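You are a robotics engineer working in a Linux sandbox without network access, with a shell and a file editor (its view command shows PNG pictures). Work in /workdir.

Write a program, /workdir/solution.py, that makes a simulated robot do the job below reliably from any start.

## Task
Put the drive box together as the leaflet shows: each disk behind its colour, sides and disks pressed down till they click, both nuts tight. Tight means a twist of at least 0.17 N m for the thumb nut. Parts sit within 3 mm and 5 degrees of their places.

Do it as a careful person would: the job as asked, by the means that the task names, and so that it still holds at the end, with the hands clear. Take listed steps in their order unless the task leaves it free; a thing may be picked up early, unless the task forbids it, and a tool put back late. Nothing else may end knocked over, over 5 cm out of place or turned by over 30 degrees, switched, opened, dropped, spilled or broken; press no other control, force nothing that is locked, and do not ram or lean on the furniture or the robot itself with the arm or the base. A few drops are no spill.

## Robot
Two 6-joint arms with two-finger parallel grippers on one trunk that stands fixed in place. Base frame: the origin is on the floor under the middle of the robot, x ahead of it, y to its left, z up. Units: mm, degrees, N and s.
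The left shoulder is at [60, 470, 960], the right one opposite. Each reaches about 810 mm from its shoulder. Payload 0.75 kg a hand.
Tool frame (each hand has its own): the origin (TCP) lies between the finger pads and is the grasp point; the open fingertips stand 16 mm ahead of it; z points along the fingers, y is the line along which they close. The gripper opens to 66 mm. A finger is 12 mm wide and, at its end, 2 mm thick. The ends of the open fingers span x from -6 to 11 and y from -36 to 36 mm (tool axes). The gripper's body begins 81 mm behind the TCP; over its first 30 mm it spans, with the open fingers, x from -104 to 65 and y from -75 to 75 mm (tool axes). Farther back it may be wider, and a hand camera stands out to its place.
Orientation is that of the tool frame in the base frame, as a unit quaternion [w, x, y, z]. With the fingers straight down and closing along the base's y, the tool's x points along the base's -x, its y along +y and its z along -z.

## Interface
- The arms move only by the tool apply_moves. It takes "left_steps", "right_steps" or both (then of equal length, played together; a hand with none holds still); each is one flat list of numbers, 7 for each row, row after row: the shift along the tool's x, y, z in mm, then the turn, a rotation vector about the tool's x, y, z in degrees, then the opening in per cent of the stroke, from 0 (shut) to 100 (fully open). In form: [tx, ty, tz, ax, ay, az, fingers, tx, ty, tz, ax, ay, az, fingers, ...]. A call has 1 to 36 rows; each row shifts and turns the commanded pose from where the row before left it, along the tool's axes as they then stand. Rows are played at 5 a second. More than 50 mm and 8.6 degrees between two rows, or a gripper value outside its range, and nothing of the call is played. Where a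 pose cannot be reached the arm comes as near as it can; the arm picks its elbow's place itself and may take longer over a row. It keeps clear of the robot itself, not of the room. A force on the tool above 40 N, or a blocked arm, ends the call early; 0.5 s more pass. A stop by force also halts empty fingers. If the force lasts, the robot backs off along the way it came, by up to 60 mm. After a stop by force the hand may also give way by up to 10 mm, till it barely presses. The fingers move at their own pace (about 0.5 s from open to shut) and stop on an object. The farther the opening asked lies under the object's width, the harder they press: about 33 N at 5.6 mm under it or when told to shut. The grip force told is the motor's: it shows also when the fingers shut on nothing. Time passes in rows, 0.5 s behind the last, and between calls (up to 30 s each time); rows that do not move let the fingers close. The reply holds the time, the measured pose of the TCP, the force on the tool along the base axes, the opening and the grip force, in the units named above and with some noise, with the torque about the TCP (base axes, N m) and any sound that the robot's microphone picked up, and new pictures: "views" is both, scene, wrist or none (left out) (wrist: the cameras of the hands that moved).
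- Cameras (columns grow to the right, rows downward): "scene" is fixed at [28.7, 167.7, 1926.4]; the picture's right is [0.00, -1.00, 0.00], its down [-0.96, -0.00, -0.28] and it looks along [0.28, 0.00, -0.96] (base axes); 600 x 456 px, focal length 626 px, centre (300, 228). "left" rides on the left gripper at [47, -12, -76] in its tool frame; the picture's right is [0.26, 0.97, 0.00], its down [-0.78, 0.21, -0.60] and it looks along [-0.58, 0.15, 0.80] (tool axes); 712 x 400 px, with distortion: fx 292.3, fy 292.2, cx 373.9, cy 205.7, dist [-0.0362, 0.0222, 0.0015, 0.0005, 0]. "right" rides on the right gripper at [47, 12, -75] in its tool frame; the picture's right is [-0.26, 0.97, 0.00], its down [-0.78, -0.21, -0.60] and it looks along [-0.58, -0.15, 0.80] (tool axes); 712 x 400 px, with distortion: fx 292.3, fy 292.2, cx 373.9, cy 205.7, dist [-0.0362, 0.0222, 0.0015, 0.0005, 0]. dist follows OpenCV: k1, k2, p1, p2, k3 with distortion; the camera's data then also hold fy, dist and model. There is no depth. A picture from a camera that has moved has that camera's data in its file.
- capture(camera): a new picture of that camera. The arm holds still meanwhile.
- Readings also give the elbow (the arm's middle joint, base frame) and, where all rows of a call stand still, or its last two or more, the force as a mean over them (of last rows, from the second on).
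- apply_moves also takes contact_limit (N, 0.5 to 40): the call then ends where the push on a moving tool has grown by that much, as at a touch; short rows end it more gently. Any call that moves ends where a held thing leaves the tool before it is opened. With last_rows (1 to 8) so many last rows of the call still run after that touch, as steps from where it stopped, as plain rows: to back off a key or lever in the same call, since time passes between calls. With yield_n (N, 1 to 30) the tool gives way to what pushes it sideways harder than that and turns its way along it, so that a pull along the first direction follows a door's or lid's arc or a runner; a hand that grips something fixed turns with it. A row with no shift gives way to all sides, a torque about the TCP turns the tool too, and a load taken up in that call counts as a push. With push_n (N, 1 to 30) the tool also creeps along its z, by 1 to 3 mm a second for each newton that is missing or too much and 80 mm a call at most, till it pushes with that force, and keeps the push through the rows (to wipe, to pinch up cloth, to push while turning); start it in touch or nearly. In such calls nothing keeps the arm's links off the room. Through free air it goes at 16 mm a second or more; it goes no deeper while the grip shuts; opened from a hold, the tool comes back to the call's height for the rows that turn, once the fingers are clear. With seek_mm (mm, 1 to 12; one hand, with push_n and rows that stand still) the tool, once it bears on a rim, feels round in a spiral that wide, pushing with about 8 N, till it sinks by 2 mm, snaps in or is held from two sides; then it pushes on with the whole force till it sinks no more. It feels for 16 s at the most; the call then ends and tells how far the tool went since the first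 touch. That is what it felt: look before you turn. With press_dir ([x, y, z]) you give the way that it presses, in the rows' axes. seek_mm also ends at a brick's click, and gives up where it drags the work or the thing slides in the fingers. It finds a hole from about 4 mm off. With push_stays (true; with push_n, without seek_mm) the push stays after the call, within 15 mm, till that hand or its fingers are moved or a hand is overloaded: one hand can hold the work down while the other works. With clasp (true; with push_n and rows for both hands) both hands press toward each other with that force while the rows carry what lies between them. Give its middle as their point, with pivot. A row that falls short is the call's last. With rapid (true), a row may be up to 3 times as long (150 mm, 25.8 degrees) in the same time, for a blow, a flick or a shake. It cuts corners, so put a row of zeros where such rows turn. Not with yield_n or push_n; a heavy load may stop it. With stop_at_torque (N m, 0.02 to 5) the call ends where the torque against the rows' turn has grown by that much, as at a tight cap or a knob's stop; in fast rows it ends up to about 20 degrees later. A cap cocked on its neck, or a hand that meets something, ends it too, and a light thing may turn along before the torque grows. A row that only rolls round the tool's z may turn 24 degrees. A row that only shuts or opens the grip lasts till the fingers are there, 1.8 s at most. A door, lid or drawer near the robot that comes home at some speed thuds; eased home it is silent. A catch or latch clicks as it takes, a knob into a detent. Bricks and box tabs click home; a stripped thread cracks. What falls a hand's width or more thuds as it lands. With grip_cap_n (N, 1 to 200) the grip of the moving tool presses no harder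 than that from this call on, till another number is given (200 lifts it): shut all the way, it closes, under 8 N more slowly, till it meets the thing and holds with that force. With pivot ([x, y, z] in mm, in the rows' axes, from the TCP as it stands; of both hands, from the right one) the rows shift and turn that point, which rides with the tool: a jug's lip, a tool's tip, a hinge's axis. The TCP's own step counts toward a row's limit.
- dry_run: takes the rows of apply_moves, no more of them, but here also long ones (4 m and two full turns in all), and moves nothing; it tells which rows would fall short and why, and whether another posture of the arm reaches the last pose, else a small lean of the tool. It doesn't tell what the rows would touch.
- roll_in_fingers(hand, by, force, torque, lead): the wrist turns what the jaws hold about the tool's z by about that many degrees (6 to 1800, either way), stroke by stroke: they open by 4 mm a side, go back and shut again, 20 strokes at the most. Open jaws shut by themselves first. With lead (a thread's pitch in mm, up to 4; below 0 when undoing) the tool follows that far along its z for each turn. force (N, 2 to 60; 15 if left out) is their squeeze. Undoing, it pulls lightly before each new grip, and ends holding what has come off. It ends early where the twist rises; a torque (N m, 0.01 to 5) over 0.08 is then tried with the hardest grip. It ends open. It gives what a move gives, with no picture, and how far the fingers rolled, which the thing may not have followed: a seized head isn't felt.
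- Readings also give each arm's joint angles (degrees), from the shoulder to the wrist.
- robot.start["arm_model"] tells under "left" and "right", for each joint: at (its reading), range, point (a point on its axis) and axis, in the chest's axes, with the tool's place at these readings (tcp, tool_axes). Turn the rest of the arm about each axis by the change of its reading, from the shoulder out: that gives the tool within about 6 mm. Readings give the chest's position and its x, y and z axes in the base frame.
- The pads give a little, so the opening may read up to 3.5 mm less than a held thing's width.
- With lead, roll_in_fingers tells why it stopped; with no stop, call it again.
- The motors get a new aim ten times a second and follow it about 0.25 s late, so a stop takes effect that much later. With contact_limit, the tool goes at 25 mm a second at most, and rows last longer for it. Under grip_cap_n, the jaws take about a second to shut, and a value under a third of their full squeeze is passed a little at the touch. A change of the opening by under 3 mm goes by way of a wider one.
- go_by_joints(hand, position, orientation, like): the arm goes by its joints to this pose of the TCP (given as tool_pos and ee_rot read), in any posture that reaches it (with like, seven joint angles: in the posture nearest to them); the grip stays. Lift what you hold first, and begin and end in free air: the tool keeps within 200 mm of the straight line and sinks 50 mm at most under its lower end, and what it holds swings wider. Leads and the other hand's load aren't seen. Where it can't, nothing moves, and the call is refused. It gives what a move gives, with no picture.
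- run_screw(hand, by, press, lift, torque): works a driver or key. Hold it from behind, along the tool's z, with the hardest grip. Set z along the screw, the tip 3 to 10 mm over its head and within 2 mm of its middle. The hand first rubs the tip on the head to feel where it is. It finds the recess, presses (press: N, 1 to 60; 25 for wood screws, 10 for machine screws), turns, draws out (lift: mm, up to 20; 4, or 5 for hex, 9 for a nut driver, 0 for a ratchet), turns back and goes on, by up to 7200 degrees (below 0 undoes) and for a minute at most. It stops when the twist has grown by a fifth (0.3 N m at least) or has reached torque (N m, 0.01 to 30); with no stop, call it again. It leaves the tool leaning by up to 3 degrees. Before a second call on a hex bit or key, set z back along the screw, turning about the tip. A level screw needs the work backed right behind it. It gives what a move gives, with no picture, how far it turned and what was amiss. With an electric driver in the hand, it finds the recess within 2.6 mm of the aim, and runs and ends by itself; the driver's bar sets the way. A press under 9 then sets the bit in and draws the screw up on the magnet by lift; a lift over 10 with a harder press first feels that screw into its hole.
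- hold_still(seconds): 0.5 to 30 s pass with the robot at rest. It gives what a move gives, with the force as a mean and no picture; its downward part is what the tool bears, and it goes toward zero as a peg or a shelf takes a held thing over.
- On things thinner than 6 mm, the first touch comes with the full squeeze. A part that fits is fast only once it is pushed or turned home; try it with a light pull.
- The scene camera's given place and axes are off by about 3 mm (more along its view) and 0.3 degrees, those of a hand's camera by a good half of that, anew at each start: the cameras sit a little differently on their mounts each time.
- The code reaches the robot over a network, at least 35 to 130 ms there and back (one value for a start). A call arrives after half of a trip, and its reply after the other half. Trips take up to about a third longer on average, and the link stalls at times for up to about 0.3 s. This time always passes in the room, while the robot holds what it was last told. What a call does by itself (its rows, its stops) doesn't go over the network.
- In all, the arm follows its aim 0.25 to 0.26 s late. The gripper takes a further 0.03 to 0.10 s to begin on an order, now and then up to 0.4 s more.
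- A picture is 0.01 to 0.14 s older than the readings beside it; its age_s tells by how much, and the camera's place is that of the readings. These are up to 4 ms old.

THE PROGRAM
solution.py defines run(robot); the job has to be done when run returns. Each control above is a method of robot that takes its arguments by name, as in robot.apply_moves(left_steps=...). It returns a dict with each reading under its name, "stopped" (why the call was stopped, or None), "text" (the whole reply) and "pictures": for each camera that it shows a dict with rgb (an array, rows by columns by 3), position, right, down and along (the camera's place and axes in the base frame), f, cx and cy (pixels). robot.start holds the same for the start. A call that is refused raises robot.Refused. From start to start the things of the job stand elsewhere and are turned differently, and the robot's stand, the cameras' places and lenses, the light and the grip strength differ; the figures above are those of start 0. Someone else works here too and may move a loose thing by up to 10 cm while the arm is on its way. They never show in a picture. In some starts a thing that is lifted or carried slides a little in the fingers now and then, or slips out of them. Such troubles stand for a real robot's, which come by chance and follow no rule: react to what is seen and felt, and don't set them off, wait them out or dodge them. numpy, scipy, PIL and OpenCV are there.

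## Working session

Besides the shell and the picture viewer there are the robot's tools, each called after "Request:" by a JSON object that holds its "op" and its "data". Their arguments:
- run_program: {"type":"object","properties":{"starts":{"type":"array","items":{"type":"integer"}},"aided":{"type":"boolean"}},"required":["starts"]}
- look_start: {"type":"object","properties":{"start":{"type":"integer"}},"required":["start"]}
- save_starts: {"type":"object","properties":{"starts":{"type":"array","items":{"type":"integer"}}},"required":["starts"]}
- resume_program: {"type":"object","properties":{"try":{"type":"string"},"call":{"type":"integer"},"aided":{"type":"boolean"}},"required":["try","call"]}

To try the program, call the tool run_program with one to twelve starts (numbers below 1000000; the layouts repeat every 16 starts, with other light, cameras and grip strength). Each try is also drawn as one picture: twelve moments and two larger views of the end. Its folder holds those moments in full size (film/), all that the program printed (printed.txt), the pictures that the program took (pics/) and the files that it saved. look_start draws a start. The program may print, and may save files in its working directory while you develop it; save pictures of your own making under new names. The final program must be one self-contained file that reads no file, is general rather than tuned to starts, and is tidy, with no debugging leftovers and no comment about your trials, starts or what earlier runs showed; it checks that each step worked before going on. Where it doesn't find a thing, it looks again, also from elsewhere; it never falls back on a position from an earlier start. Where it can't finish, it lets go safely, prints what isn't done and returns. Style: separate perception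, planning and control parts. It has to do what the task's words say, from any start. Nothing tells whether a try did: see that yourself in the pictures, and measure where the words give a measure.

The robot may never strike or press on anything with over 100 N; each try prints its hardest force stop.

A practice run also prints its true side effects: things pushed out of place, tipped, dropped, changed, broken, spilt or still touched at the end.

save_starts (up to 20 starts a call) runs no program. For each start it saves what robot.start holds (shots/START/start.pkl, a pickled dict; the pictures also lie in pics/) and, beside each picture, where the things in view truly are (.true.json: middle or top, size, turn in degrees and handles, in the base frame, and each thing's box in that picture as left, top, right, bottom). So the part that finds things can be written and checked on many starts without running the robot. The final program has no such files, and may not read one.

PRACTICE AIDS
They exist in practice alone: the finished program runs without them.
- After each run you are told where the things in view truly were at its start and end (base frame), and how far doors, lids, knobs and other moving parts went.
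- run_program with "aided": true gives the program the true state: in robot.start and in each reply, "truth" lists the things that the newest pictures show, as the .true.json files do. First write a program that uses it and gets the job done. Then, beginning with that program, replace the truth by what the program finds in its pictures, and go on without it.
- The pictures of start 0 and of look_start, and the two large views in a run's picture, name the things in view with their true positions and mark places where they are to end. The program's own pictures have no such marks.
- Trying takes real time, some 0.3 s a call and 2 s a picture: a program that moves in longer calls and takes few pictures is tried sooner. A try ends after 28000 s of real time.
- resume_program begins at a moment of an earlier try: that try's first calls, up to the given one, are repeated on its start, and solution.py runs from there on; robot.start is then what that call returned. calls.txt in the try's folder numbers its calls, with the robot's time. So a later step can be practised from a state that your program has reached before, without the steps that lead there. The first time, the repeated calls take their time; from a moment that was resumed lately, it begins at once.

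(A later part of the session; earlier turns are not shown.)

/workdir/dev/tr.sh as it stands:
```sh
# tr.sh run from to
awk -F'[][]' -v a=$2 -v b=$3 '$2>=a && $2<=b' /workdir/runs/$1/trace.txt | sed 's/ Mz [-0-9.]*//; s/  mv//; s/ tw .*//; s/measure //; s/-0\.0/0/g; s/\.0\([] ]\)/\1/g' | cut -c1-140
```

```bash
cd /workdir; cat src/g_skills.py
```

```text
# =====================================================================================================
# Control, part 2: getting about and looking
# =====================================================================================================

LOOKOUTS = [(0, 330, 0), (-120, 330, 0), (100, 400, 0), (-130, 120, 0), (100, 0, 0), (-130, -40, 0), (0, -250, 0),
            (-130, -330, 0), (-130, -200, 0)]


class Scout:
    """Moves both arms through free air, and looks with their cameras."""

    def __init__(self, robot):
        self.world = World()
        self.planner = Planner(self.world)
        self.link = Link(robot, self.world)
        self.arms = {side: Arm(self.link, side) for side in SIDES}

    def travel(self, arm, joints):
        """Takes an arm to these joint readings by a free way. The other arm makes way if it is idle."""
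        other, width = self.arms[OTHER[arm.side]], max(arm.width, arm.opening)
        room, empty = Room(self.world, arm.side), Room(self.world, arm.side, alone=True)
        way = room.route(arm.joints, joints, width)
        crowded = not way or room.clearance(joints, width) < min(18, empty.clearance(joints, width))
        if crowded and not self.world.load(other.side) and not self.is_parked(other):
            self.take_way(other, Room(self.world, other.side).route(other.joints, parked(other.side), STROKE))
            way = Room(self.world, arm.side).route(arm.joints, joints, width)
        self.take_way(arm, way)

    def approach(self, arm, tool):
        """Takes a hand to where it begins to work on a part, once the other hand is well away from there."""
        other = self.arms[OTHER[arm.side]]
        if hand_gap(tool, other.tool, STROKE) < 59:
            self.park(other)
        self.travel(arm, arm.joints_at(tool))

    def take_way(self, arm, way):
        if not way:
            raise Trouble(f'there is no free way for the {arm.side} arm')
        for stop in way:
            arm.swing(stop, rest=2 * (stop is way[-1]))
        if hand_gap(arm.tool, self.world.tool(OTHER[arm.side])) > 55:
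            arm.anchor()
        arm.learn()

    @staticmethod
    def is_parked(arm):
        return np.abs(arm.joints - parked(arm.side)).max() < 5

    def park(self, *arms):
        for arm in arms or self.arms.values():
            if not self.is_parked(arm):
                self.travel(arm, parked(arm.side))

    def look(self, arm):
        return self.world.see(arm.side, self.link.picture(arm.side))

    def take_viewpoint(self, arm, *wish, avoid=()):
        """Brings a hand's camera near to a wished view. Tells whether it could."""
        arm.opening = STROKE
        for joints in itertools.islice(self.planner.viewpoints(arm.side, *wish, avoid), 4):
            if Room(self.world, arm.side).route(arm.joints, joints, STROKE):
                self.travel(arm, joints)
                return True
        return False

    def sights(self, target, distance, angles=((0, 0),), side=None):
        """Looks at a point with a free hand, the nearer one if none is named, from each angle (swing and pitch)."""
        side = side or self.planner.nearer_hand(target)
        arm = self.arms[OTHER[side] if self.world.load(side) else side]
        self.park(self.arms[OTHER[arm.side]])
        for swing, pitch in angles:
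            if self.take_viewpoint(arm, target, distance, self.planner.bearing(arm.side, target) + swing, pitch):
                yield self.look(arm)

    def get_ready(self):
        """Finds the board, and calibrates both arms by it."""
        found = self.world.find_board(self.link.picture('scene'))
        for arm in self.arms.values():
            arm.anchor()
        for waist in (0, 30, -20):
            for arm in self.arms.values():
                arm.swing(parked(arm.side) + (waist, 0, 0, 0, 0, 0), rest=2)
            if found or self.world.find_board(self.link.picture('scene')):
                break
        else:
            raise Trouble('the job board is not to be seen')
        for side, wishes in CALIBRATION_VIEWS.items():
            self.park(self.arms[OTHER[side]])
            scores = []
            for wish in wishes:
                if self.take_viewpoint(self.arms[side], *wish):
                    picture = self.link.picture(side)
                    self.world.see_fingers(side, picture)
                    scores.append(self.world.see(side, picture).score)
            if np.count_nonzero(scores) < 2:
                raise Trouble(f'the {side} hand does not see the job board')

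    def find_box(self):
        """Finds the box anew, since it may have been pushed along the board."""
        outside = [part for part in self.world.things(but=self.world.base) if not part.hand and not part.in_box]
        before = self.world.calibration.board()
        for part in outside:
            part.landmark = False
        self.world.calibration.doubt_board(6)
        sights = list(self.sights((0, 0, 60), 280, ((0, 25), (35, 10))))
        for part in outside:
            part.put(inv(self.world.calibration.board()) @ before @ part.pose, spread((1, 1, 0.1), (0.03, 0.03, 0.3)))
        for sight in sights:
            self.world.measure(self.world.board, sight)
        self.world.board.landmark = not self.world.of_kind('lid')[0].in_box

    def read_colours(self, read, target, angles):
        if not any(read(sight) for sight in self.sights(target, 220, angles)):
            raise Trouble('the colours cannot be told apart')

    def find(self, part):
        """Finds a part that no hand holds."""
        last = part.seat if part.last_seen is None else part.last_seen
        for place in (self.world.rack(part), part.seat) if part.last_seen is not None else ():
            if place is not None and np.hypot(*(place - last)[:2, 3]) < 60 and self.find_at(part, place):
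                return
        part.put(None, part.doubt)
        fallen = any(each.fallen for each in self.world.of_kind(part.kind))
        lies_flat = part.kind in ('backplane', 'lid', 'nut') and not fallen
        if not (lies_flat and self.find_loose(part) or self.find_fallen(part, last)):
            part.pose, part.last_seen = None, last
            raise Trouble(f'the {part.name} is nowhere to be seen')

    def find_at(self, part, place):
        part.put(place, spread((0.5, 0.5, 3), 1) if part.kind == 'nut' else spread((1.5, 1.5, 3), 3))
        return any(self.world.measure(part, sight) > 0.6
                   for sight in self.sights(apply(place, part.top), 200, ((0, 20), (30, 35))))

    def find_loose(self, part):
        """Looks from close by where the scene camera seems to show a part, and then all over the place."""
        twins = [other for other in self.world.of_kind(part.kind) if other is not part and not other.in_box]
        for twin in twins:
            twin.put(None, twin.doubt)
        self.park()
        guesses = self.world.guesses(part, self.world.overview(self.link.picture('scene')))
        targets = [place[:3, 3] for likeness, place in guesses[:4] if likeness > 1.0]
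        for target in targets + LOOKOUTS[::1 if part.kind == 'lid' else -1]:
            for sight in self.sights(target, 260 if part.kind == 'lid' else 180):
                if self.world.spot(part, sight):
                    for twin in twins:
                        self.world.spot(twin, sight)
                    return True
        return False

    def side_sights(self, arm):
        """Looks from a little beside where a hand's camera stands, along each of the picture's axes."""
        middle, room = arm.tool, Room(self.world, arm.side)
        for step in (shift(x=35), shift(y=35)):
            for joints in (arm.joints_at(middle @ step), arm.joints_at(middle @ inv(step))):
                if slack(joints) > 0 and room.clearance(joints, STROKE) > 20:
                    arm.swing(joints, rest=3)
                    yield self.look(arm)
                    break

    def find_fallen(self, part, last):
        """Looks for a part that may lie anyhow: under the place where it last was, and then farther and farther off."""
        under = apply(last, part.shape.middle) * (1, 1, 0)
        for target in [under, *sorted(LOOKOUTS, key=lambda lookout: np.linalg.norm(lookout - under))[:4]]:
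            near, groups = self.planner.nearer_hand(target), []
            for side, angles in ((near, ((0, 5), (50, 35), (-45, 35))), (OTHER[near], ((0, 35),))):
                sights = self.sights(np.add(target, (0, 0, 20)), 230 if part.kind == 'nut' else 310, angles, side)
                with contextlib.suppress(Trouble):
                    for sight in sights:
                        groups.append([sight, *self.side_sights(self.arms[side])])
            neighbours = self.world.of_kind('nut') * part.slotted + self.world.of_kind('lid') * (part.kind == 'panel')
            for neighbour, (sight, *_) in itertools.product(neighbours, groups):
                if neighbour.pose is None:
                    self.world.spot(neighbour, sight)
            if groups and self.world.locate(part, groups, target, last):
                return True
        return False


# =====================================================================================================
# Control, part 3: handling the parts
# =====================================================================================================

SEARCH = [(0, 0), (0, 0), (0.5, 0.3), (-0.5, -0.3), (0, 0), (0.3, -0.6), (-0.3, 0.6), (0, 0),
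          (1, 0), (-1, 0), (0, 1), (0, -1)]
NUT_SEARCH = [(-0.2, 0), (-1.2, 0), (0, 0), (-2.2, 0), (-1, 0.8), (-1, -0.8), (1, 0), (-3, 0),
              (0, 1.2), (0, -1.2), (2, 0), (-2, 0)]  # along the seat's x, which points away from the arm
ENTRY_STEPS = {  # how far under its rim a part is sent, and how far it has to get
    'backplane': [(5, 2.5)], 'panel': [(8, 4)], 'disk': [(8, 4), (17, 11)], 'card': [(8, 4), (17, 11)],
    'lid': [(13, 10)], 'nut': [(5, 1), (8, 3)]}
PUSHES = (5, 10, 16, 22, 27)
GRASP_TOLERANCE = (1, 1, 1.5, 1, 1, 1)
SEATED, MOST_HANDOVERS = 2.0, 4
SNUG, TIGHT, FIRM = 0.1, 0.23, 0.28  # twists as read, in N m; the last joint's friction adds about 0.04
MOST_TURNS, NUT_PUSH, NUT_PULL = 12, 6.0, 4.0
BOX_TOLERANCE = 1.6


class Spanner:
    """A hand that works round a nut on its stud, and leans on it lightly so that the box stays put."""
    OPENING = 2 * NUT_RADIUS + WIDE_GAP

    def __init__(self, arm, nut, grip, first, last):
        self.arm, self.nut, self.grip = arm, nut, grip
        self.first, self.last, self.middle = first, last, (first + last) / 2
        self.yaw, self.snug, self.borne = self.middle, False, 0.0

    def tool(self, yaw, lift=0.0):
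        """The tool's pose at this yaw. Along a stroke it draws the box back to where that stood."""
        place = self.nut.pose[:3, 3]
        back = np.clip(1.3 * (self.nut.seat[:2, 3] - place[:2]), -7, 7) * (self.first - yaw) / (self.first - self.last)
        return pose(place + (*back, lift), rot(z=yaw)) @ self.grip.tool

    def turn_to(self, yaw, **options):
        yaws = np.linspace(self.yaw, yaw, int(abs(yaw - self.yaw) / 8) + 2)[1:]
        self.arm.follow([self.arm.joints_at(self.tool(each)) for each in yaws], slop=0.6, **options)
        self.yaw = yaw

    def grip_at(self, yaw):
        """Swings round with open fingers, looks where the nut is, and shuts on it."""
        arm, nut = self.arm, self.nut
        self.turn_to(yaw, rest=2)
        arm.anchor()
        nut.doubt = spread((2, 2, 0.2), 0.1)
        arm.world.measure(nut, arm.world.glance(arm.side, arm.link.picture(arm.side)))
        arm.settle(self.tool(yaw), (0.9, 0.9, 1.5, 1.5, 1.5, 3))
        arm.shut_on(nut, self.grip)

    def spin(self):
        """Turns the nut clockwise to the end of the stroke, or till it gets snug."""
        start, middle = self.yaw, (self.yaw + self.last) / 2
        try:
            self.turn_to(self.last, push=NUT_PUSH, stop_at_torque=SNUG)
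            self.snug = self.arm.twist() > SNUG + 0.04
        except Trouble:
            if 'torque' not in str(self.arm.link.reply['stopped']):
                raise
            self.snug, self.yaw = True, middle + wrap(heading(self.arm.tool @ inv(self.grip.tool)) - middle)
        sunk = min(THREAD_PITCH * (start - self.yaw) / 360, self.nut.pose[2, 3] - self.nut.seat[2, 3])
        self.nut.pose = shift(z=-sunk) @ self.nut.pose

    def stroke(self):
        """Turns the gripped nut, by small steps once it is snug. Tells whether it has got tight."""
        twists = []
        while self.yaw > self.last and len(twists) < 25:
            if not self.snug:
                self.spin()
                twists = []
                continue
            self.turn_to(self.yaw - 3, push=NUT_PUSH)
            twists.append(self.arm.twist())
            twist = sum(twists[-4:]) / 4
            self.borne, self.snug = max(self.borne, twist), len(twists) < 7 or twist > SNUG
            if self.borne > (FIRM if len(twists) < 20 else TIGHT):
                return True
        return False

    def drag(self, way):
        """Slides the box by the gripped nut, pulling a little harder each time till the hand has come that far."""
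        arm, length = self.arm, np.hypot(*way)
        start, along = arm.tool, np.r_[way / length, 0]
        step = arm.joints_at(pose(1.5 * along) @ start) - arm.joints_at(start)
        for _ in range(int(length / 1.5) + 12):
            arm.play([arm.aim + step], rest=2)
            if -arm.miss(start, PAD)[:3] @ along > length:
                break
        arm.follow([arm.joints], rest=2)

    def withdraw(self):
        """Takes the open fingers away from a nut that is down."""
        self.turn_to(self.middle)
        self.arm.glide(self.tool(self.middle, 35), 40)
        self.arm.anchor()
        self.nut.put(self.nut.seat, spread(0.3, 0.5))


class Fitter(Scout):
    """Takes parts up and puts them into the box."""

    def close_on(self, arm, part, grip):
        """Shuts the fingers on a part and notes how it sits in them."""
        place = self.world.place(part)
        arm.shut_on(part, grip)
        x, _, z, _, swing, _ = to_step(inv(arm.tool @ pose(PAD)) @ place @ grip.tool @ pose(PAD))
        held = pose(PAD) @ from_step([x, 0, z, 0, swing, 0]) @ pose(-PAD) @ inv(grip.hold)
        part.put(held, seen_as(pose(-PAD) @ held, grip.doubt), arm.side)

    def take(self, part, side, grip):
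        arm = self.arms[side]
        part.put(self.planner.taking(side, part, grip), part.doubt + spread(1, 1))
        arm.opening = STROKE
        self.approach(arm, part.pose @ grip.tool @ STAND_OFF)
        if self.world.measure(part, self.look(arm)) < World.GOOD_FIT and not isinstance(grip, RimGrip):
            raise Trouble(f'the {part.name} is not where it was')
        arm.opening = grip.width + grip.room
        goal = part.pose @ grip.tool
        part.odd_tries += [goal] * isinstance(grip, RimGrip)
        arm.glide(goal @ shift(z=-28))
        arm.learn()
        arm.glide(goal, 30)
        arm.settle(goal, GRASP_TOLERANCE)
        if np.linalg.norm(arm.miss(goal, PAD)[:3]) > 6:
            arm.glide(goal @ shift(z=-28))
            raise Trouble(f'something keeps the fingers from the {part.name}')
        leans = self.world.leans_in_rack(part)
        self.close_on(arm, part, grip)
        if leans:
            goal = self.world.rack(part) @ inv(part.pose)
            arm.glide(goal, 20)
        if part.kind == 'nut':
            arm.push(arm.tool, -NUT_PULL)
        arm.glide(shift(z=grip.lift) @ goal, 30)
        arm.learn()

    def set_down(self, part):
        """Puts a held part into its rack or onto the board."""
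        arm, place = self.arms[part.hand], self.planner.resting_place(part)
        tool = place @ inv(part.pose)
        self.travel(arm, arm.joints_at(shift(z=LIFT) @ tool))
        self.inspect(part)
        arm.glide(place @ inv(part.pose), 25)
        self.let_go(part, place, WIDE_GAP, LIFT)

    def let_go(self, part, place, room, rise):
        arm, tool = self.arms[part.hand], place @ inv(part.pose)
        arm.open(arm.width + room)
        part.put(place, spread((0.7, 0.7, 0.5), 1))
        arm.glide(self.planner.retreat(arm.side, tool, rise), 40)

    def hand_over(self, part):
        """Passes a part to the other hand."""
        giver, taker = self.arms[part.hand], self.arms[OTHER[part.hand]]
        grip, place = self.planner.handover(part)
        self.travel(giver, giver.joints_at(place @ inv(part.pose)))
        taker.opening = STROKE
        self.travel(taker, taker.joints_at(aside(taker.side, self.world.place(part) @ grip.tool, giver.tool)))
        score = self.inspect(part)
        part.doubt = part.doubt + spread(1.5, 0.7)
        if max(score, self.size_up(part, self.look(taker))) < World.FAIR_FIT:
            raise Trouble(f'neither hand sees the {part.name}')
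        goal = self.world.place(part) @ grip.tool
        taker.opening = grip.width + WIDE_GAP
        taker.glide(goal, 35)
        taker.settle(goal, GRASP_TOLERANCE)
        try:
            self.close_on(taker, part, grip)
        finally:
            free = self.arms[OTHER[part.hand]]
            free.open(grip.width + WIDE_GAP + 6)
            free.glide(aside(free.side, free.tool, self.world.tool(part.hand)))

    def inspect(self, part, watcher=None):
        """Measures how a part sits in the fingers, by that hand's camera and by the watching hand's."""
        arm = self.arms[part.hand]
        down = np.r_[-arm.tool[2, :3] * (1, 0, 1), 0, 0, 0]
        slide = spread((1.2, 0.05, 1.2), (0.2, 3, 0.2)) + 4 ** 2 * np.outer(down, down)
        part.doubt = part.doubt + seen_as(pose(-PAD) @ part.pose, slide)
        sights = [self.look(each) for each in (watcher, arm) if each]
        return max(self.size_up(part, sight) for sight in sights)

    def size_up(self, part, sight):
        """Measures a held part. If it has fallen on its face, it only now shows which way round it is."""
        if part.fallen and part.plain_back and self.world.flip(part, sight):
            raise Trouble(f'the {part.name} is held the other way round')
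        return self.world.measure(part, sight)

    def height(self, part):
        return (inv(part.seat) @ self.world.place(part))[2, 3]

    def fetch(self, part):
        """Takes a part up; if no hand could put it in from there, it is first moved to a handier place."""
        if part.pose is None:
            self.find(part)
        if part.kind == 'nut':
            stud = part.seat[:3, 3]
            part.seat = pose(stud, rot(z=self.planner.bearing(self.planner.nearer_hand(stud), stud)))
        plan = self.planner.first_grip(part)
        move = None if plan else self.planner.moving_grip(part)
        if move:
            self.take(part, *move)
            self.set_down(part)
            plan = self.planner.first_grip(part)
        plan = plan or self.planner.odd_grip(part)
        if not plan:
            self.shove(part)
            raise Trouble(f'the {part.name} could not be taken as it lay, and had to be shoved')
        self.take(part, *plan)

    def shove(self, part):
        """Pushes a fallen part along with a fingertip, and tips it over where its far edge is stopped."""
        side, shove, way = self.planner.shoving(part)
        arm = self.arms[side]
        arm.opening, part.fallen = shove.OPENING, True
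        self.approach(arm, shift(z=30) @ shove.sliding(0))
        arm.glide(shove.sliding(0), 30)
        arm.settle(shove.sliding(0), GRASP_TOLERANCE, shove.tip)
        slid = 0 if shove.steep else self.slide_along(arm, shove, way)
        if slid is not None:
            self.tip_over(arm, shove, shove.pivot(slid))
        arm.glide(arm.tool @ shift(z=-35), 20)

    @staticmethod
    def slide_along(arm, shove, way):
        """Tells after how many millimetres the fingertip is stopped; None if it goes the whole way."""
        for mm in np.linspace(8, way, way // 4):
            arm.glide(shove.sliding(mm), 20)
            short = arm.miss(shove.sliding(mm), shove.tip)[:3] @ shove.inward
            if short > 4.5:
                return mm - short
        return None

    @staticmethod
    def tip_over(arm, shove, pivot):
        """Takes the fingertip up round the pivot in a few sweeps, pressing lightly towards it."""
        rows = int((shove.LAST_ANGLE - shove.first_angle) / 6) + 2
        for stretch in np.array_split(np.linspace(shove.first_angle, shove.LAST_ANGLE, rows), rows // 6 + 1):
            radius = np.clip(np.linalg.norm(apply(arm.tool, shove.tip) - pivot), shove.span - 5, shove.span + 2)
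            arm.follow([arm.joints_at(shove.tipping(pivot, angle, radius - shove.PRESS)) for angle in stretch])

    def regrip(self, part):
        """Passes a part from hand to hand till one can put it in. Tells how far over its seat that one must let go."""
        for _ in range(MOST_HANDOVERS + 1):
            for leeway in (0, 2):
                drop = self.planner.drop(part.hand, part, inv(part.pose), self.arms[part.hand].width + 1, leeway)
                if drop < np.inf:
                    return drop
            self.hand_over(part)
        raise Trouble(f'no grip on the {part.name} lets a hand put it in')

    def enter(self, part, watcher):
        """Gets the foot of a held part into its slot, or onto its studs. It is in if the hand can follow it down."""
        arm = self.arms[part.hand]
        tolerance = (0.45, 0.45, 1.6, 0.7, 0.7, 2) if part.kind == 'nut' else (0.6, 0.6, 1.8, 0.6, 0.6, 0.35)
        for count, (x, y) in enumerate(NUT_SEARCH if part.kind == 'nut' else SEARCH):
            arm.glide(over_seat(part, part.rim + (10 if count == 0 else 7)), 30)
            arm.learn()
            self.inspect(part, watcher)
            hover = part.seat @ shift(x, y, part.rim + 3) @ inv(part.pose)
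            arm.glide(hover, 20)
            arm.settle(hover, tolerance, part.pose[:3, 3], 5)
            for depth, enough in ENTRY_STEPS[part.kind]:
                arm.glide(shift(z=-3 - depth) @ hover, 12, rest=3)
                if self.height(part) > part.rim - enough:
                    break
            else:
                return
        raise Trouble(f'the {part.name} does not go in')

    def slide_down(self, part, lowest):
        """Lowers a held part along its slot, and checks on the way that nothing holds it back."""
        for height in np.linspace(self.height(part), lowest, 5)[1:]:
            self.arms[part.hand].glide(over_seat(part, height), 40)
            if self.height(part) > height + 7:
                raise Trouble(f'the {part.name} sticks in its slot')

    def put_in(self, part):
        """Lowers a held part into its seat and lets go. Tells whether it was felt to be down."""
        drop = self.regrip(part)
        arm, watcher = self.arms[part.hand], self.arms[OTHER[part.hand]]
        self.travel(arm, raised(arm.joints_at(over_seat(part, part.rim + HOVER)), 22))
        view = apply(part.seat, (0, 0, part.rim + 15)), 280, 50 if arm.side == 'left' else -70, 30
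        if part.kind == 'nut':
            view = view[0], 220, view[2], 48
        way_in = self.world.calibration.bodies(arm.side, arm.joints_at(over_seat(part, 0)), STROKE)
        self.take_viewpoint(watcher, *view, avoid=way_in)
        self.inspect(part, watcher)
        clicks = self.link.clicks
        self.enter(part, watcher)
        if part.slotted:
            self.slide_down(part, max(drop, 6))
        if part.kind == 'nut':
            self.let_go(part, shift(z=self.height(part)) @ part.seat, WIDE_GAP, 35)
            return False
        arm.glide(over_seat(part, drop), 15)
        if part.latches and not drop:
            self.push_home(arm, over_seat(part, 0), clicks, PUSHES)
        if part.kind == 'panel' and self.link.clicks <= clicks:
            self.inspect(part, watcher)
            if self.height(part) > part.rim / 2:
                raise Trouble(f'the {part.name} stands on its rail')
        down = self.height(part) < SEATED
        self.let_go(part, part.seat, NARROW_GAP + 1, drop + 35)
        return down

    def push_home(self, arm, tool, clicks, pushes):
        """Pushes ever harder till one more latch has clicked. Tells how far over this pose the tool stayed."""
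        for newtons in pushes:
            if self.link.clicks <= clicks:
                arm.push(tool, newtons)
        height = -arm.miss(tool, FINGERTIP)[2]
        arm.push(tool, 0)
        return height

    def press(self, part):
        """Presses a part down with the shut fingertips, and checks by their height that it is in its seat."""
        side, tool = self.planner.pressing(part)
        arm = self.arms[side]
        arm.opening = 0
        self.travel(arm, arm.joints_at(shift(z=30) @ tool))
        arm.glide(shift(z=11) @ tool, 30)
        arm.settle(shift(z=11) @ tool, (1, 1, 2, 2, 2, 2))
        height = self.push_home(arm, tool, self.link.clicks, PUSHES if part.latches else PUSHES[:1])
        arm.glide(shift(z=40) @ tool)
        if height > SEATED + 1:
            raise Trouble(f'the {part.name} stays {height:.0f} mm over its seat')

    def latch_all(self):
        """Presses the sides and disks in the box, the latest first, till each is known to have clicked."""
        parts = [part for part in self.world.parts if part.latches and part.in_box]
        for part in parts[::-1]:
            if self.link.clicks < len(parts):
                self.press(part)
        if self.link.clicks < len(parts):
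            print('A click was not heard, though all sides and disks have been pressed down.')
        self.link.clicks = len(parts)

    def straddle(self, nut):
        """Brings a hand's open fingers round a nut on its stud."""
        side, *plan = self.planner.turning(nut)
        arm, spanner = self.arms[side], Spanner(self.arms[side], nut, *plan)
        self.park(self.arms[OTHER[side]])
        arm.opening = spanner.OPENING
        self.travel(arm, arm.joints_at(spanner.tool(spanner.middle, 25)))
        arm.glide(spanner.tool(spanner.middle), 30)
        return spanner

    def screw_down(self, nut):
        """Turns a nut down its stud, stroke by stroke, till it is tight."""
        spanner = self.straddle(nut)
        for _ in range(int(360 * MOST_TURNS / (spanner.first - spanner.last))):
            spanner.grip_at(spanner.first)
            tight = spanner.stroke()
            spanner.arm.open(spanner.OPENING)
            if tight:
                print(f'The {nut.name} has borne a twist read as {spanner.borne:.2f} N m.')
                spanner.withdraw()
                return
        raise Trouble(f'the {nut.name} does not get tight')

    def put_box_back(self):
        """Turning the nuts can drag the box along the board. This slides it back by them, one end at a time."""
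        for _ in range(4):
            ways = [(apply(self.world.board.pose, nut.seat[:3, 3]) - nut.seat[:3, 3], nut)
                    for nut in self.world.of_kind('nut')]
            way, nut = max(ways, key=lambda each: np.hypot(*each[0][:2]))
            if np.hypot(*way[:2]) < BOX_TOLERANCE:
                return
            spanner = self.straddle(nut)
            spanner.grip_at(spanner.middle)
            spanner.drag(way[:2])
            spanner.arm.open(spanner.OPENING)
            spanner.withdraw()
            self.find_box()

    def check_seat(self, part):
        """Looks how a part sits in the box. Only the flat parts show well enough to be judged by it."""
        exposed = part.kind in ('backplane', 'lid')
        if exposed:
            part.doubt = spread((1.5, 1.5, 3), 3)
        scores = []
        for arm in self.arms.values():
            if not self.is_parked(arm):
                arm.open(STROKE)
                sight = self.look(arm)
                self.world.measure(part, sight)
                scores.append(sight.score)
        if not any(scores):
            self.find_box()
        if exposed and part.askew:
            raise Trouble(f'the {part.name} sits askew')
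        part.landmark = True

    def install(self, part):
        """Brings a part from wherever it is to its seat, and makes sure that it is fast there."""
        if not part.hand and (not part.in_box or part.askew and not part.slotted and part.kind != 'nut'):
            self.fetch(part)
        down = self.put_in(part) if part.hand else False
        if part.kind == 'nut':
            self.screw_down(part)
            self.find_box()
        elif not part.latches and not down:
            self.press(part)
        if part.kind not in ('lid', 'nut'):
            self.latch_all()
        self.check_seat(part)

    def get_clear(self):
        """After a mishap: notes whether a hand has lost its load, and lifts the hands out of the work."""
        for arm in self.arms.values():
            part = self.world.load(arm.side)
            if part:
                arm.open(0)
            if part and arm.width < EMPTY:
                part.put(self.world.place(part), part.doubt)
                part.fallen = True
            elif not part:
                arm.open(arm.width + NARROW_GAP)
            if part and part.hand and gap(self.world.place(part), shift(z=self.height(part)) @ part.seat)[0] < 15:
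                arm.glide(shift(z=max(part.rim + HOVER - self.height(part), 0)) @ arm.tool, 30)
            elif not self.is_parked(arm) and arm.tool[2, 3] < LID_TOP + LIFT:
                with contextlib.suppress(Trouble):
                    arm.swing(raised(arm.joints, LIFT), rest=2)
```

```bash
cd /workdir; cat runs/046_start720/printed.txt | cut -c1-200 | tail -40; grep -n "lid" runs/046_start720/trace.txt | cut -c1-160 | head -60
```

```text
green disk, try 1: the right arm was stopped: stopped in row 11 (right hand): the held thing left the tool; the commanded pose is now the measured one
green disk, try 2: the fingers missed the green disk
green disk, try 3: the fingers missed the green disk
green disk, try 4: there is no free way for the right arm
lid, try 1: the left arm was stopped: stopped in row 16 (left hand): the held thing left the tool; the commanded pose is now the measured one
lid, try 2: the lid does not go in
lid, try 3: the lid does not go in
lid, try 4: the lid does not go in
lid, try 5: the lid does not go in
lid, try 6: the lid does not go in
lid, try 7: the lid does not go in
lid, try 8: the lid does not go in
Stopped: the lid could not be put in.
Not done: lid, left nut, right nut
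682:[581] measure lid l 581 0.71 288 step [0.0 3.1 4.5 0.4 0.5 0.0] off [-5.6 280.0 -123.0 -0.1 0.7 90.0] ([0.5 -0.1 -1.7] 0)
683:[581] measure lid l 581 0.44 342 step [0.0 0.0 0.0 0.0 0.0 0.0] off [30.0 280.0 -127.5 0.0 0.0 90.0] ([-35.0 0.0 2.8] 0)
684:[581] measure lid l 581 0.32 202 step [0.0 0.0 0.0 0.0 0.0 0.0] off [30.0 252.5 -127.5 0.0 0.0 90.0] ([-35.0 27.5 2.8] 0)
687:[584] measure lid l 584 0.85 330 step [0.0 -0.2 -0.7 -0.3 -1.2 0.0] off [-5.4 280.0 -123.7 0.6 -0.5 90.0] ([0.4 0.1 -1.0] 0)
695:[590] TROUBLE lid try 1: the left arm was stopped: stopped in row 16 (left hand): the held thing left the tool; the commanded pose is now the measured one
725:[625] measure lid l 625 0.51 142 step [-0.1 0.4 0.2 0.2 -0.4 0.1] off [128.3 127.6 -103.3 11.0 -157.7 3.4] ([-7.5 51.1 1.2] 155)
741:[642] measure lid r 641 0.34 296 step [0.0 0.0 0.0 0.0 0.0 0.0] off [0.4 0.5 43.7 1.0 -7.7 -0.2] ([-2.1 54.7 0.7] 8)
742:[642] measure lid l 642 0.81 79 step [-4.8 4.7 -0.9 0.4 -0.6 -1.4] off [-4.2 5.2 42.2 1.5 -8.3 -1.6] ([2.7 50.0 2.2] 8)
746:[645] measure lid r 644 0.39 280 step [0.0 0.0 0.0 0.0 0.0 0.0] off [-1.7 -0.8 20.8 0.3 0.3 -0.3] ([2.7 49.9 0.5] 1)
747:[645] measure lid l 645 0.85 81 step [0.2 1.7 -0.0 0.1 0.1 0.5] off [-1.5 0.9 20.8 0.4 0.3 0.2] ([2.4 48.2 0.5] 1)
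756:[653] measure lid r 652 0.36 279 step [0.0 0.0 0.0 0.0 0.0 0.0] off [0.0 -0.5 18.2 0.4 0.2 -0.2] ([2.0 48.6 1.1] 1)
757:[653] measure lid l 653 0.83 82 step [-0.3 1.0 0.2 -0.1 0.1 -0.2] off [-0.3 0.5 18.4 0.3 0.4 -0.3] ([2.3 47.5 0.9] 1)
763:[658] measure lid r 657 0.43 276 step [2.2 0.6 -0.1 0.1 0.1 0.9] off [2.9 0.8 19.0 0.2 0.2 1.0] ([0.0 47.2 0.3] 0)
764:[658] measure lid l 658 0.83 81 step [0.0 0.3 -0.2 0.1 0.0 0.2] off [3.0 1.1 18.8 0.4 0.2 1.2] ([0.0 47.0 0.5] 0)
771:[664] measure lid r 663 0.45 278 step [-0.1 1.6 0.3 -0.2 -0.0 -0.3] off [0.7 1.8 18.5 0.1 0.0 -0.3] ([1.2 45.3 -0.2] 0)
772:[664] measure lid l 664 0.83 81 step [0.1 0.2 -0.3 0.2 0.0 0.2] off [0.9 2.0 18.2 0.2 0.0 -0.1] ([1.1 45.1 0.1] 0)
778:[669] measure lid r 668 0.46 271 step [-0.4 3.6 0.4 -0.3 -0.0 -0.4] off [-0.3 3.8 19.8 -0.0 -0.0 -0.5] ([1.3 41.2 0.5] 0)
779:[669] measure lid l 669 0.85 84 step [0.2 0.3 -0.4 0.2 -0.0 0.2] off [-0.1 4.1 19.4 0.2 -0.0 -0.3] ([1.1 40.9 0.9] 0)
786:[675] measure lid r 674 0.46 283 step [0.4 -0.6 -0.1 0.0 -0.1 -0.1] off [0.1 -0.7 19.0 0.4 -0.1 -0.3] ([-0.1 41.8 0.3] 0)
787:[675] measure lid l 675 0.83 83 step [-0.2 0.1 -0.2 0.1 0.1 0.2] off [-0.1 -0.5 18.9 0.5 -0.0 -0.1] ([0.1 41.6 0.4] 0)
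793:[680] measure lid r 679 0.45 282 step [0.4 -0.3 0.0 -0.1 -0.1 -0.0] off [-0.3 0.3 18.1 0.3 0.1 -0.1] ([0.3 41.8 0.2] 1)
794:[680] measure lid l 680 0.71 82 step [-0.2 0.0 -0.1 0.1 0.1 0.1] off [-0.5 0.3 18.0 0.3 0.2 0.0] ([0.5 41.8 1.3] 0)
801:[686] measure lid r 685 0.46 283 step [-0.4 -0.9 0.1 -0.1 -0.1 -0.4] off [-0.4 -0.9 19.3 0.0 0.0 -0.6] ([0.4 42.9 0.0] 0)
802:[686] measure lid l 686 0.87 82 step [-0.3 0.0 -0.0 0.0 0.1 0.1] off [-0.6 -0.8 19.3 0.1 0.1 -0.5] ([0.6 42.9 0.0] 0)
809:[692] measure lid r 691 0.47 278 step [-2.1 0.8 0.2 -0.2 -0.1 -0.4] off [-2.3 2.0 19.8 0.1 -0.1 -0.2] ([0.3 43.1 0.5] 0)
810:[692] measure lid l 692 0.85 84 step [-0.1 0.1 -0.2 0.1 0.1 0.2] off [-2.4 2.1 19.6 0.2 0.0 -0.1] ([0.4 43.0 0.7] 0)
817:[698] measure lid r 697 0.45 283 step [0.0 -0.2 0.1 -0.1 -0.1 -0.1] off [-0.5 0.3 18.7 0.2 -0.1 -0.1] ([0.5 42.7 0.6] 0)
818:[698] measure lid l 698 0.82 85 step [-0.1 0.0 -0.1 0.1 0.1 0.1] off [-0.6 0.3 18.6 0.3 -0.0 -0.0] ([0.6 42.7 0.7] 0)
824:[703] measure lid r 702 0.49 282 step [0.0 -0.6 0.2 -0.1 -0.1 -0.2] off [-0.4 -1.0 20.1 -0.1 -0.1 -0.3] ([0.4 43.0 0.2] 0)
825:[703] measure lid l 703 0.77 86 step [-0.2 0.1 -0.2 0.1 0.1 0.1] off [-0.6 -0.9 19.9 -0.0 0.0 -0.2] ([0.6 42.9 0.4] 0)
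834:[711] measure lid r 710 0.49 275 step [-0.6 3.3 0.4 -0.2 -0.0 -0.5] off [-0.9 4.0 20.0 -0.1 -0.0 -0.7] ([0.9 40.0 0.3] 0)
835:[711] measure lid l 711 0.84 85 step [0.1 0.1 -0.3 0.2 0.0 0.1] off [-0.8 4.1 19.8 0.1 0.0 -0.6] ([0.8 39.9 0.5] 0)
839:[714] TROUBLE lid try 2: the lid does not go in
847:[723] measure lid r 722 0.42 270 step [-0.7 0.7 0.3 -0.2 -0.1 -0.2] off [-1.9 1.6 46.0 0.5 -3.8 -0.3] ([1.6 38.5 0.4] 4)
848:[723] measure lid l 723 0.79 86 step [0.2 0.4 -0.3 0.2 -0.1 0.2] off [-1.6 2.0 45.6 0.7 -3.8 -0.1] ([1.3 38.1 0.7] 4)
852:[726] measure lid r 725 0.41 278 step [0.0 0.0 0.0 0.0 0.0 0.0] off [-0.1 -0.8 22.1 0.2 0.1 -0.1] ([1.1 38.8 0.2] 0)
853:[726] measure lid l 726 0.85 90 step [-2.2 0.8 0.1 -0.1 -0.0 -1.4] off [-2.3 -0.0 22.2 0.1 0.1 -1.5] ([3.3 38.0 0.1] 0)
860:[732] measure lid r 731 0.45 277 step [2.0 1.7 0.2 -0.1 0.0 1.0] off [2.8 1.2 19.4 0.1 0.1 1.1] ([0.2 35.8 -0.1] 1)
861:[732] measure lid l 732 0.89 89 step [-0.1 0.4 -0.3 0.2 0.1 0.3] off [2.8 1.6 19.1 0.3 0.2 1.4] ([0.2 35.5 0.2] 1)
871:[741] measure lid r 740 0.44 279 step [0.4 -0.0 0.0 -0.0 -0.0 0.0] off [-0.2 -0.3 19.8 0.1 0.0 0.2] ([0.2 35.3 0.5] 0)
872:[741] measure lid l 741 0.82 88 step [-0.2 0.2 -0.2 0.1 0.1 0.2] off [-0.4 -0.0 19.6 0.2 0.1 0.4] ([0.4 35.1 0.7] 0)
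879:[747] measure lid r 746 0.44 279 step [-0.0 -0.2 0.1 -0.1 -0.0 -0.5] off [-0.9 -0.7 18.5 0.1 0.0 -0.5] ([0.9 35.7 0.8] 0)
880:[747] measure lid l 747 0.89 89 step [-0.2 0.1 -0.1 0.1 0.1 0.2] off [-1.2 -0.5 18.3 0.2 0.1 -0.3] ([1.1 35.6 1.0] 0)
886:[752] measure lid r 751 0.46 277 step [0.1 -0.1 0.2 -0.2 -0.1 -0.1] off [-0.0 -1.0 19.0 -0.1 0.0 -0.1] ([1.0 36.0 0.3] 0)
887:[752] measure lid l 752 0.86 89 step [-0.1 0.2 -0.2 0.1 0.1 0.2] off [-0.2 -0.8 18.8 0.0 0.1 0.1] ([1.1 35.8 0.5] 0)
894:[758] measure lid r 757 0.44 277 step [-0.0 0.1 0.2 -0.1 -0.0 -0.4] off [0.0 -0.5 19.7 -0.0 -0.1 -0.4] ([1.0 35.5 0.6] 0)
895:[758] measure lid l 758 0.9 89 step [-0.2 0.1 -0.2 0.1 0.1 0.2] off [-0.1 -0.4 19.5 0.1 -0.1 -0.2] ([1.1 35.4 0.8] 0)
901:[763] measure lid r 762 0.44 276 step [0.3 -0.6 -0.0 0.0 -0.1 0.0] off [-0.0 -0.3 20.3 -0.0 0.1 0.1] ([1.0 36.3 0.0] 0)
902:[763] measure lid l 763 0.89 88 step [-0.4 0.2 -0.1 0.1 0.1 0.2] off [-0.4 -0.1 20.2 0.0 0.2 0.3] ([1.4 36.1 0.1] 0)
909:[769] measure lid r 768 0.45 275 step [-0.2 -0.2 0.1 -0.1 -0.1 -0.5] off [0.7 -1.1 20.4 -0.1 0.1 -0.3] ([0.3 36.1 -0.1] 0)
910:[769] measure lid l 769 0.86 90 step [-0.3 0.1 -0.1 0.1 0.1 0.1] off [0.4 -1.0 20.3 -0.0 0.1 -0.1] ([0.6 36.0 -0.0] 0)
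920:[778] measure lid r 777 0.44 276 step [0.4 -0.2 0.3 -0.2 -0.1 -0.2] off [0.1 -0.9 20.1 -0.1 -0.0 -0.3] ([-0.1 36.9 0.2] 0)
921:[778] measure lid l 778 0.84 88 step [-0.2 0.1 -0.2 0.1 0.1 0.2] off [-0.1 -0.8 19.9 0.0 0.1 -0.1] ([0.0 36.8 0.4] 0)
932:[788] measure lid r 787 0.5 276 step [-0.2 0.6 0.2 -0.1 -0.1 -0.3] off [-0.8 1.0 18.3 0.2 0.0 -0.4] ([-0.2 36.0 -0.0] 0)
933:[788] measure lid l 788 0.85 89 step [-0.2 0.1 -0.2 0.1 0.1 0.2] off [-0.9 1.2 18.2 0.3 0.1 -0.2] ([-0.1 35.9 0.1] 0)
939:[793] measure lid r 792 0.43 279 step [0.1 -0.0 0.1 -0.1 -0.1 -0.2] off [0.2 -0.5 20.0 -0.0 -0.3 -0.1] ([-0.1 35.5 0.3] 0)
940:[793] measure lid l 793 0.89 88 step [-0.2 0.1 -0.1 0.1 0.1 0.2] off [-0.0 -0.4 19.9 0.1 -0.3 0.1] ([0.1 35.4 0.4] 0)
948:[800] measure lid r 799 0.46 276 step [0.3 0.3 0.0 -0.0 -0.1 -0.2] off [0.8 -0.7 20.0 -0.1 -0.3 -0.1] ([-0.8 35.6 0.3] 0)
949:[800] measure lid l 800 0.86 90 step [-0.4 0.1 -0.1 0.1 0.1 0.2] off [0.4 -0.6 19.9 -0.1 -0.2 0.0] ([-0.4 35.6 0.4] 0)
952:[802] TROUBLE lid try 3: the lid does not go in
```

```bash
cd /workdir; sh dev/tr.sh 046_start720 586 646; ls runs/046_start720 runs/046_start720/film; ls runs/046_start720/pics | sed -n 1,5p; ls runs/046_start720/pics | wc -l
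```

```text
[586] l tip [-4.9 279.7 7] w 28.7 F [2 0 3]
[587] l tip [-4.5 280 6.8] w 15.6 F [2 0 9]
[588] l [-7 280.3 -75.9 1 -0.3 90.1] w 15.6 F [0 0 -7]
[589] l [-6.8 280.7 42.3 1.1 -0.3 89.9] w 15.6 F [1 -1 -6]
[590] STOPPED stopped in row 16 (left hand): the held thing left the tool; the commanded pose is now the measured one
[590] l [19.2 62.9 45.8 0.4 0.5 18.6] w 0 F [8 -3 -1]
[590] TROUBLE lid try 1: the left arm was stopped: stopped in row 16 (left hand): the held thing left the tool; the commanded pose is now th
[591] l [19.3 64.2 45.8 0.4 0.5 18.9] w 0 F [7 -3 0]
[592] r tip [-115.2 -695.3 261.3] w 65.9 F [0 0 -1]
[593] l tip [-69.3 78 207.6] w 65.7 F [6 -3 0]
[595] see left 0.79 [0.3 0 -0.2]
[596] l tip [-100.6 92.7 205.1] w 65.7 F [6 -4 1]
[597] see left 0.78 [0.1 0.1 0]
[598] l tip [-54.6 110.3 208.3] w 65.7 F [-5 3 -2]
[599] see left 0.79 [0.1 -0.1 -0.1]
[600] l tip [-121.5 -29.2 141.7] w 65.7 F [0 -1 3]
[602] see left 0.75 [-0.5 -0.1 0.5]
[603] l tip [-146.9 -42.3 121.4] w 65.7 F [0 -1 3]
[604] see left 0.73 [0.1 -0.3 0.1]
[605] l tip [-135.5 2 141.5] w 65.7 F [1 -7 -1]
[606] see left 0.75 [0.1 0 0.1]
[607] l tip [-59.4 213.4 140.3] w 65.7 F [6 2 -1]
[609] see left 0.75 [0.1 0.1 -0.1]
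[610] l tip [-68.1 241 120.3] w 65.7 F [2 1 2]
[611] see left 0.75 [0 0 0]
[612] l tip [-27.3 225.5 140.5] w 65.7 F [-6 -2 -1]
[613] see left 0.75 [-0.1 0.1 0]
[614] l tip [-113.8 305.1 261.1] w 65.7 F [1 0 -4]
[616] r tip [-96.7 -100.1 161.7] w 65.9 F [-3 -4 1]
[618] see right 0.82 [0.1 0.2 0]
[619] r tip [-108.6 -125.6 143.9] w 65.9 F [6 12 -2]
[620] see right 0.8 [-0.1 0 0.1]
[621] r tip [-128.4 -85.3 161.8] w 65.9 F [-3 -11 -1]
[622] see right 0.8 [0.1 -0.1 0]
[623] l tip [87.1 255.5 52.6] w 65.7 F [-2 0 3]
[625] see left 0.82 [-0.1 0 0]
[625] lid l 625 0.51 142 step [-0.1 0.4 0.2 0.2 -0.4 0.1] off [128.3 127.6 -103.3 11 -157.7 3.4] ([-7.5 51.1 1.2] 155)
[626] l tip [93.4 241.2 36.8] w 21.9 F [-5 -2 4]
[627] l tip [107.9 227.6 20.2] w 22.2 F [-5 0 5]
[628] l tip [107.3 227.5 19.8] w 23 F [1 2 0]
[629] l tip [107.5 227.5 19.9] w 22.8 F [1 2 0]
[630] l tip [107.6 227.4 20] w 22.6 F [2 0 0]
[631] l tip [107.3 227.4 19.5] w 23.2 F [0 1 0]
[632] l tip [107.7 227.3 20] w 22.6 F [-2 0 -1]
[633] l tip [107.9 227.3 20.5] w 22.2 F [1 2 -1]
[634] l tip [115.6 227.6 29.5] w 8.6 F [3 -1 4]
[635] l [101.5 123.2 -56.9 2.1 -135.3 -24.2] w 2.5 F [1 0 -6]
[636] l [-1.4 -0.1 117.5 1.5 -19.7 -0.3] w 2.5 F [-9 0 -1]
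[637] l [-0.6 0.6 44.7 1 -7.7 -0.2] w 2.5 F [-7 -1 1]
[639] r tip [-114.5 -103.6 239.9] w 65.9 F [5 13 0]
[641] see right 0.77 [0 0.1 0]
[642] see left 0.66 [0.3 0.2 0]
[642] lid r 641 0.34 296 step [0 0 0 0 0 0] off [0.4 0.5 43.7 1 -7.7 -0.2] ([-2.1 54.7 0.7] 8)
[642] lid l 642 0.81 79 step [-4.8 4.7 -0.9 0.4 -0.6 -1.4] off [-4.2 5.2 42.2 1.5 -8.3 -1.6] ([2.7 50 2.2] 8)
[643] l [-1.5 -0.8 20.8 0.3 0.2 -0.3] w 2.5 F [-8 0 2]
[644] see right 0.8 [0 0 0]
[645] see left 0.64 [-0.1 0.1 0.1]
[645] lid r 644 0.39 280 step [0 0 0 0 0 0] off [-1.7 -0.8 20.8 0.3 0.3 -0.3] ([2.7 49.9 0.5] 1)
[645] lid l 645 0.85 81 step [0.2 1.7 0 0.1 0.1 0.5] off [-1.5 0.9 20.8 0.4 0.3 0.2] ([2.4 48.2 0.5] 1)
[646] l [-1.1 -0.3 14.6 0.5 0.2 -0.3] w 2.5 F [-7 0 1]
runs/046_start720:
calls.txt
cp_123.pkl
cp_160.pkl
cp_197.pkl
cp_413.pkl
cp_448.pkl
cp_486.pkl
cp_523.pkl
cp_573.pkl
cp_61.pkl
cp_92.pkl
film
film.png
fits.pkl
log.pkl
pics
printed.txt
solution.py
trace.txt

runs/046_start720/film:
00_0s.png
01_54s.png
02_104s.png
03_169s.png
04_273s.png
05_425s.png
06_740s.png
07_917s.png
08_1075s.png
09_1321s.png
10_1628s.png
11_1941s.png
000_left.json
000_left.png
000_right.json
000_right.png
000_scene.json
664
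```

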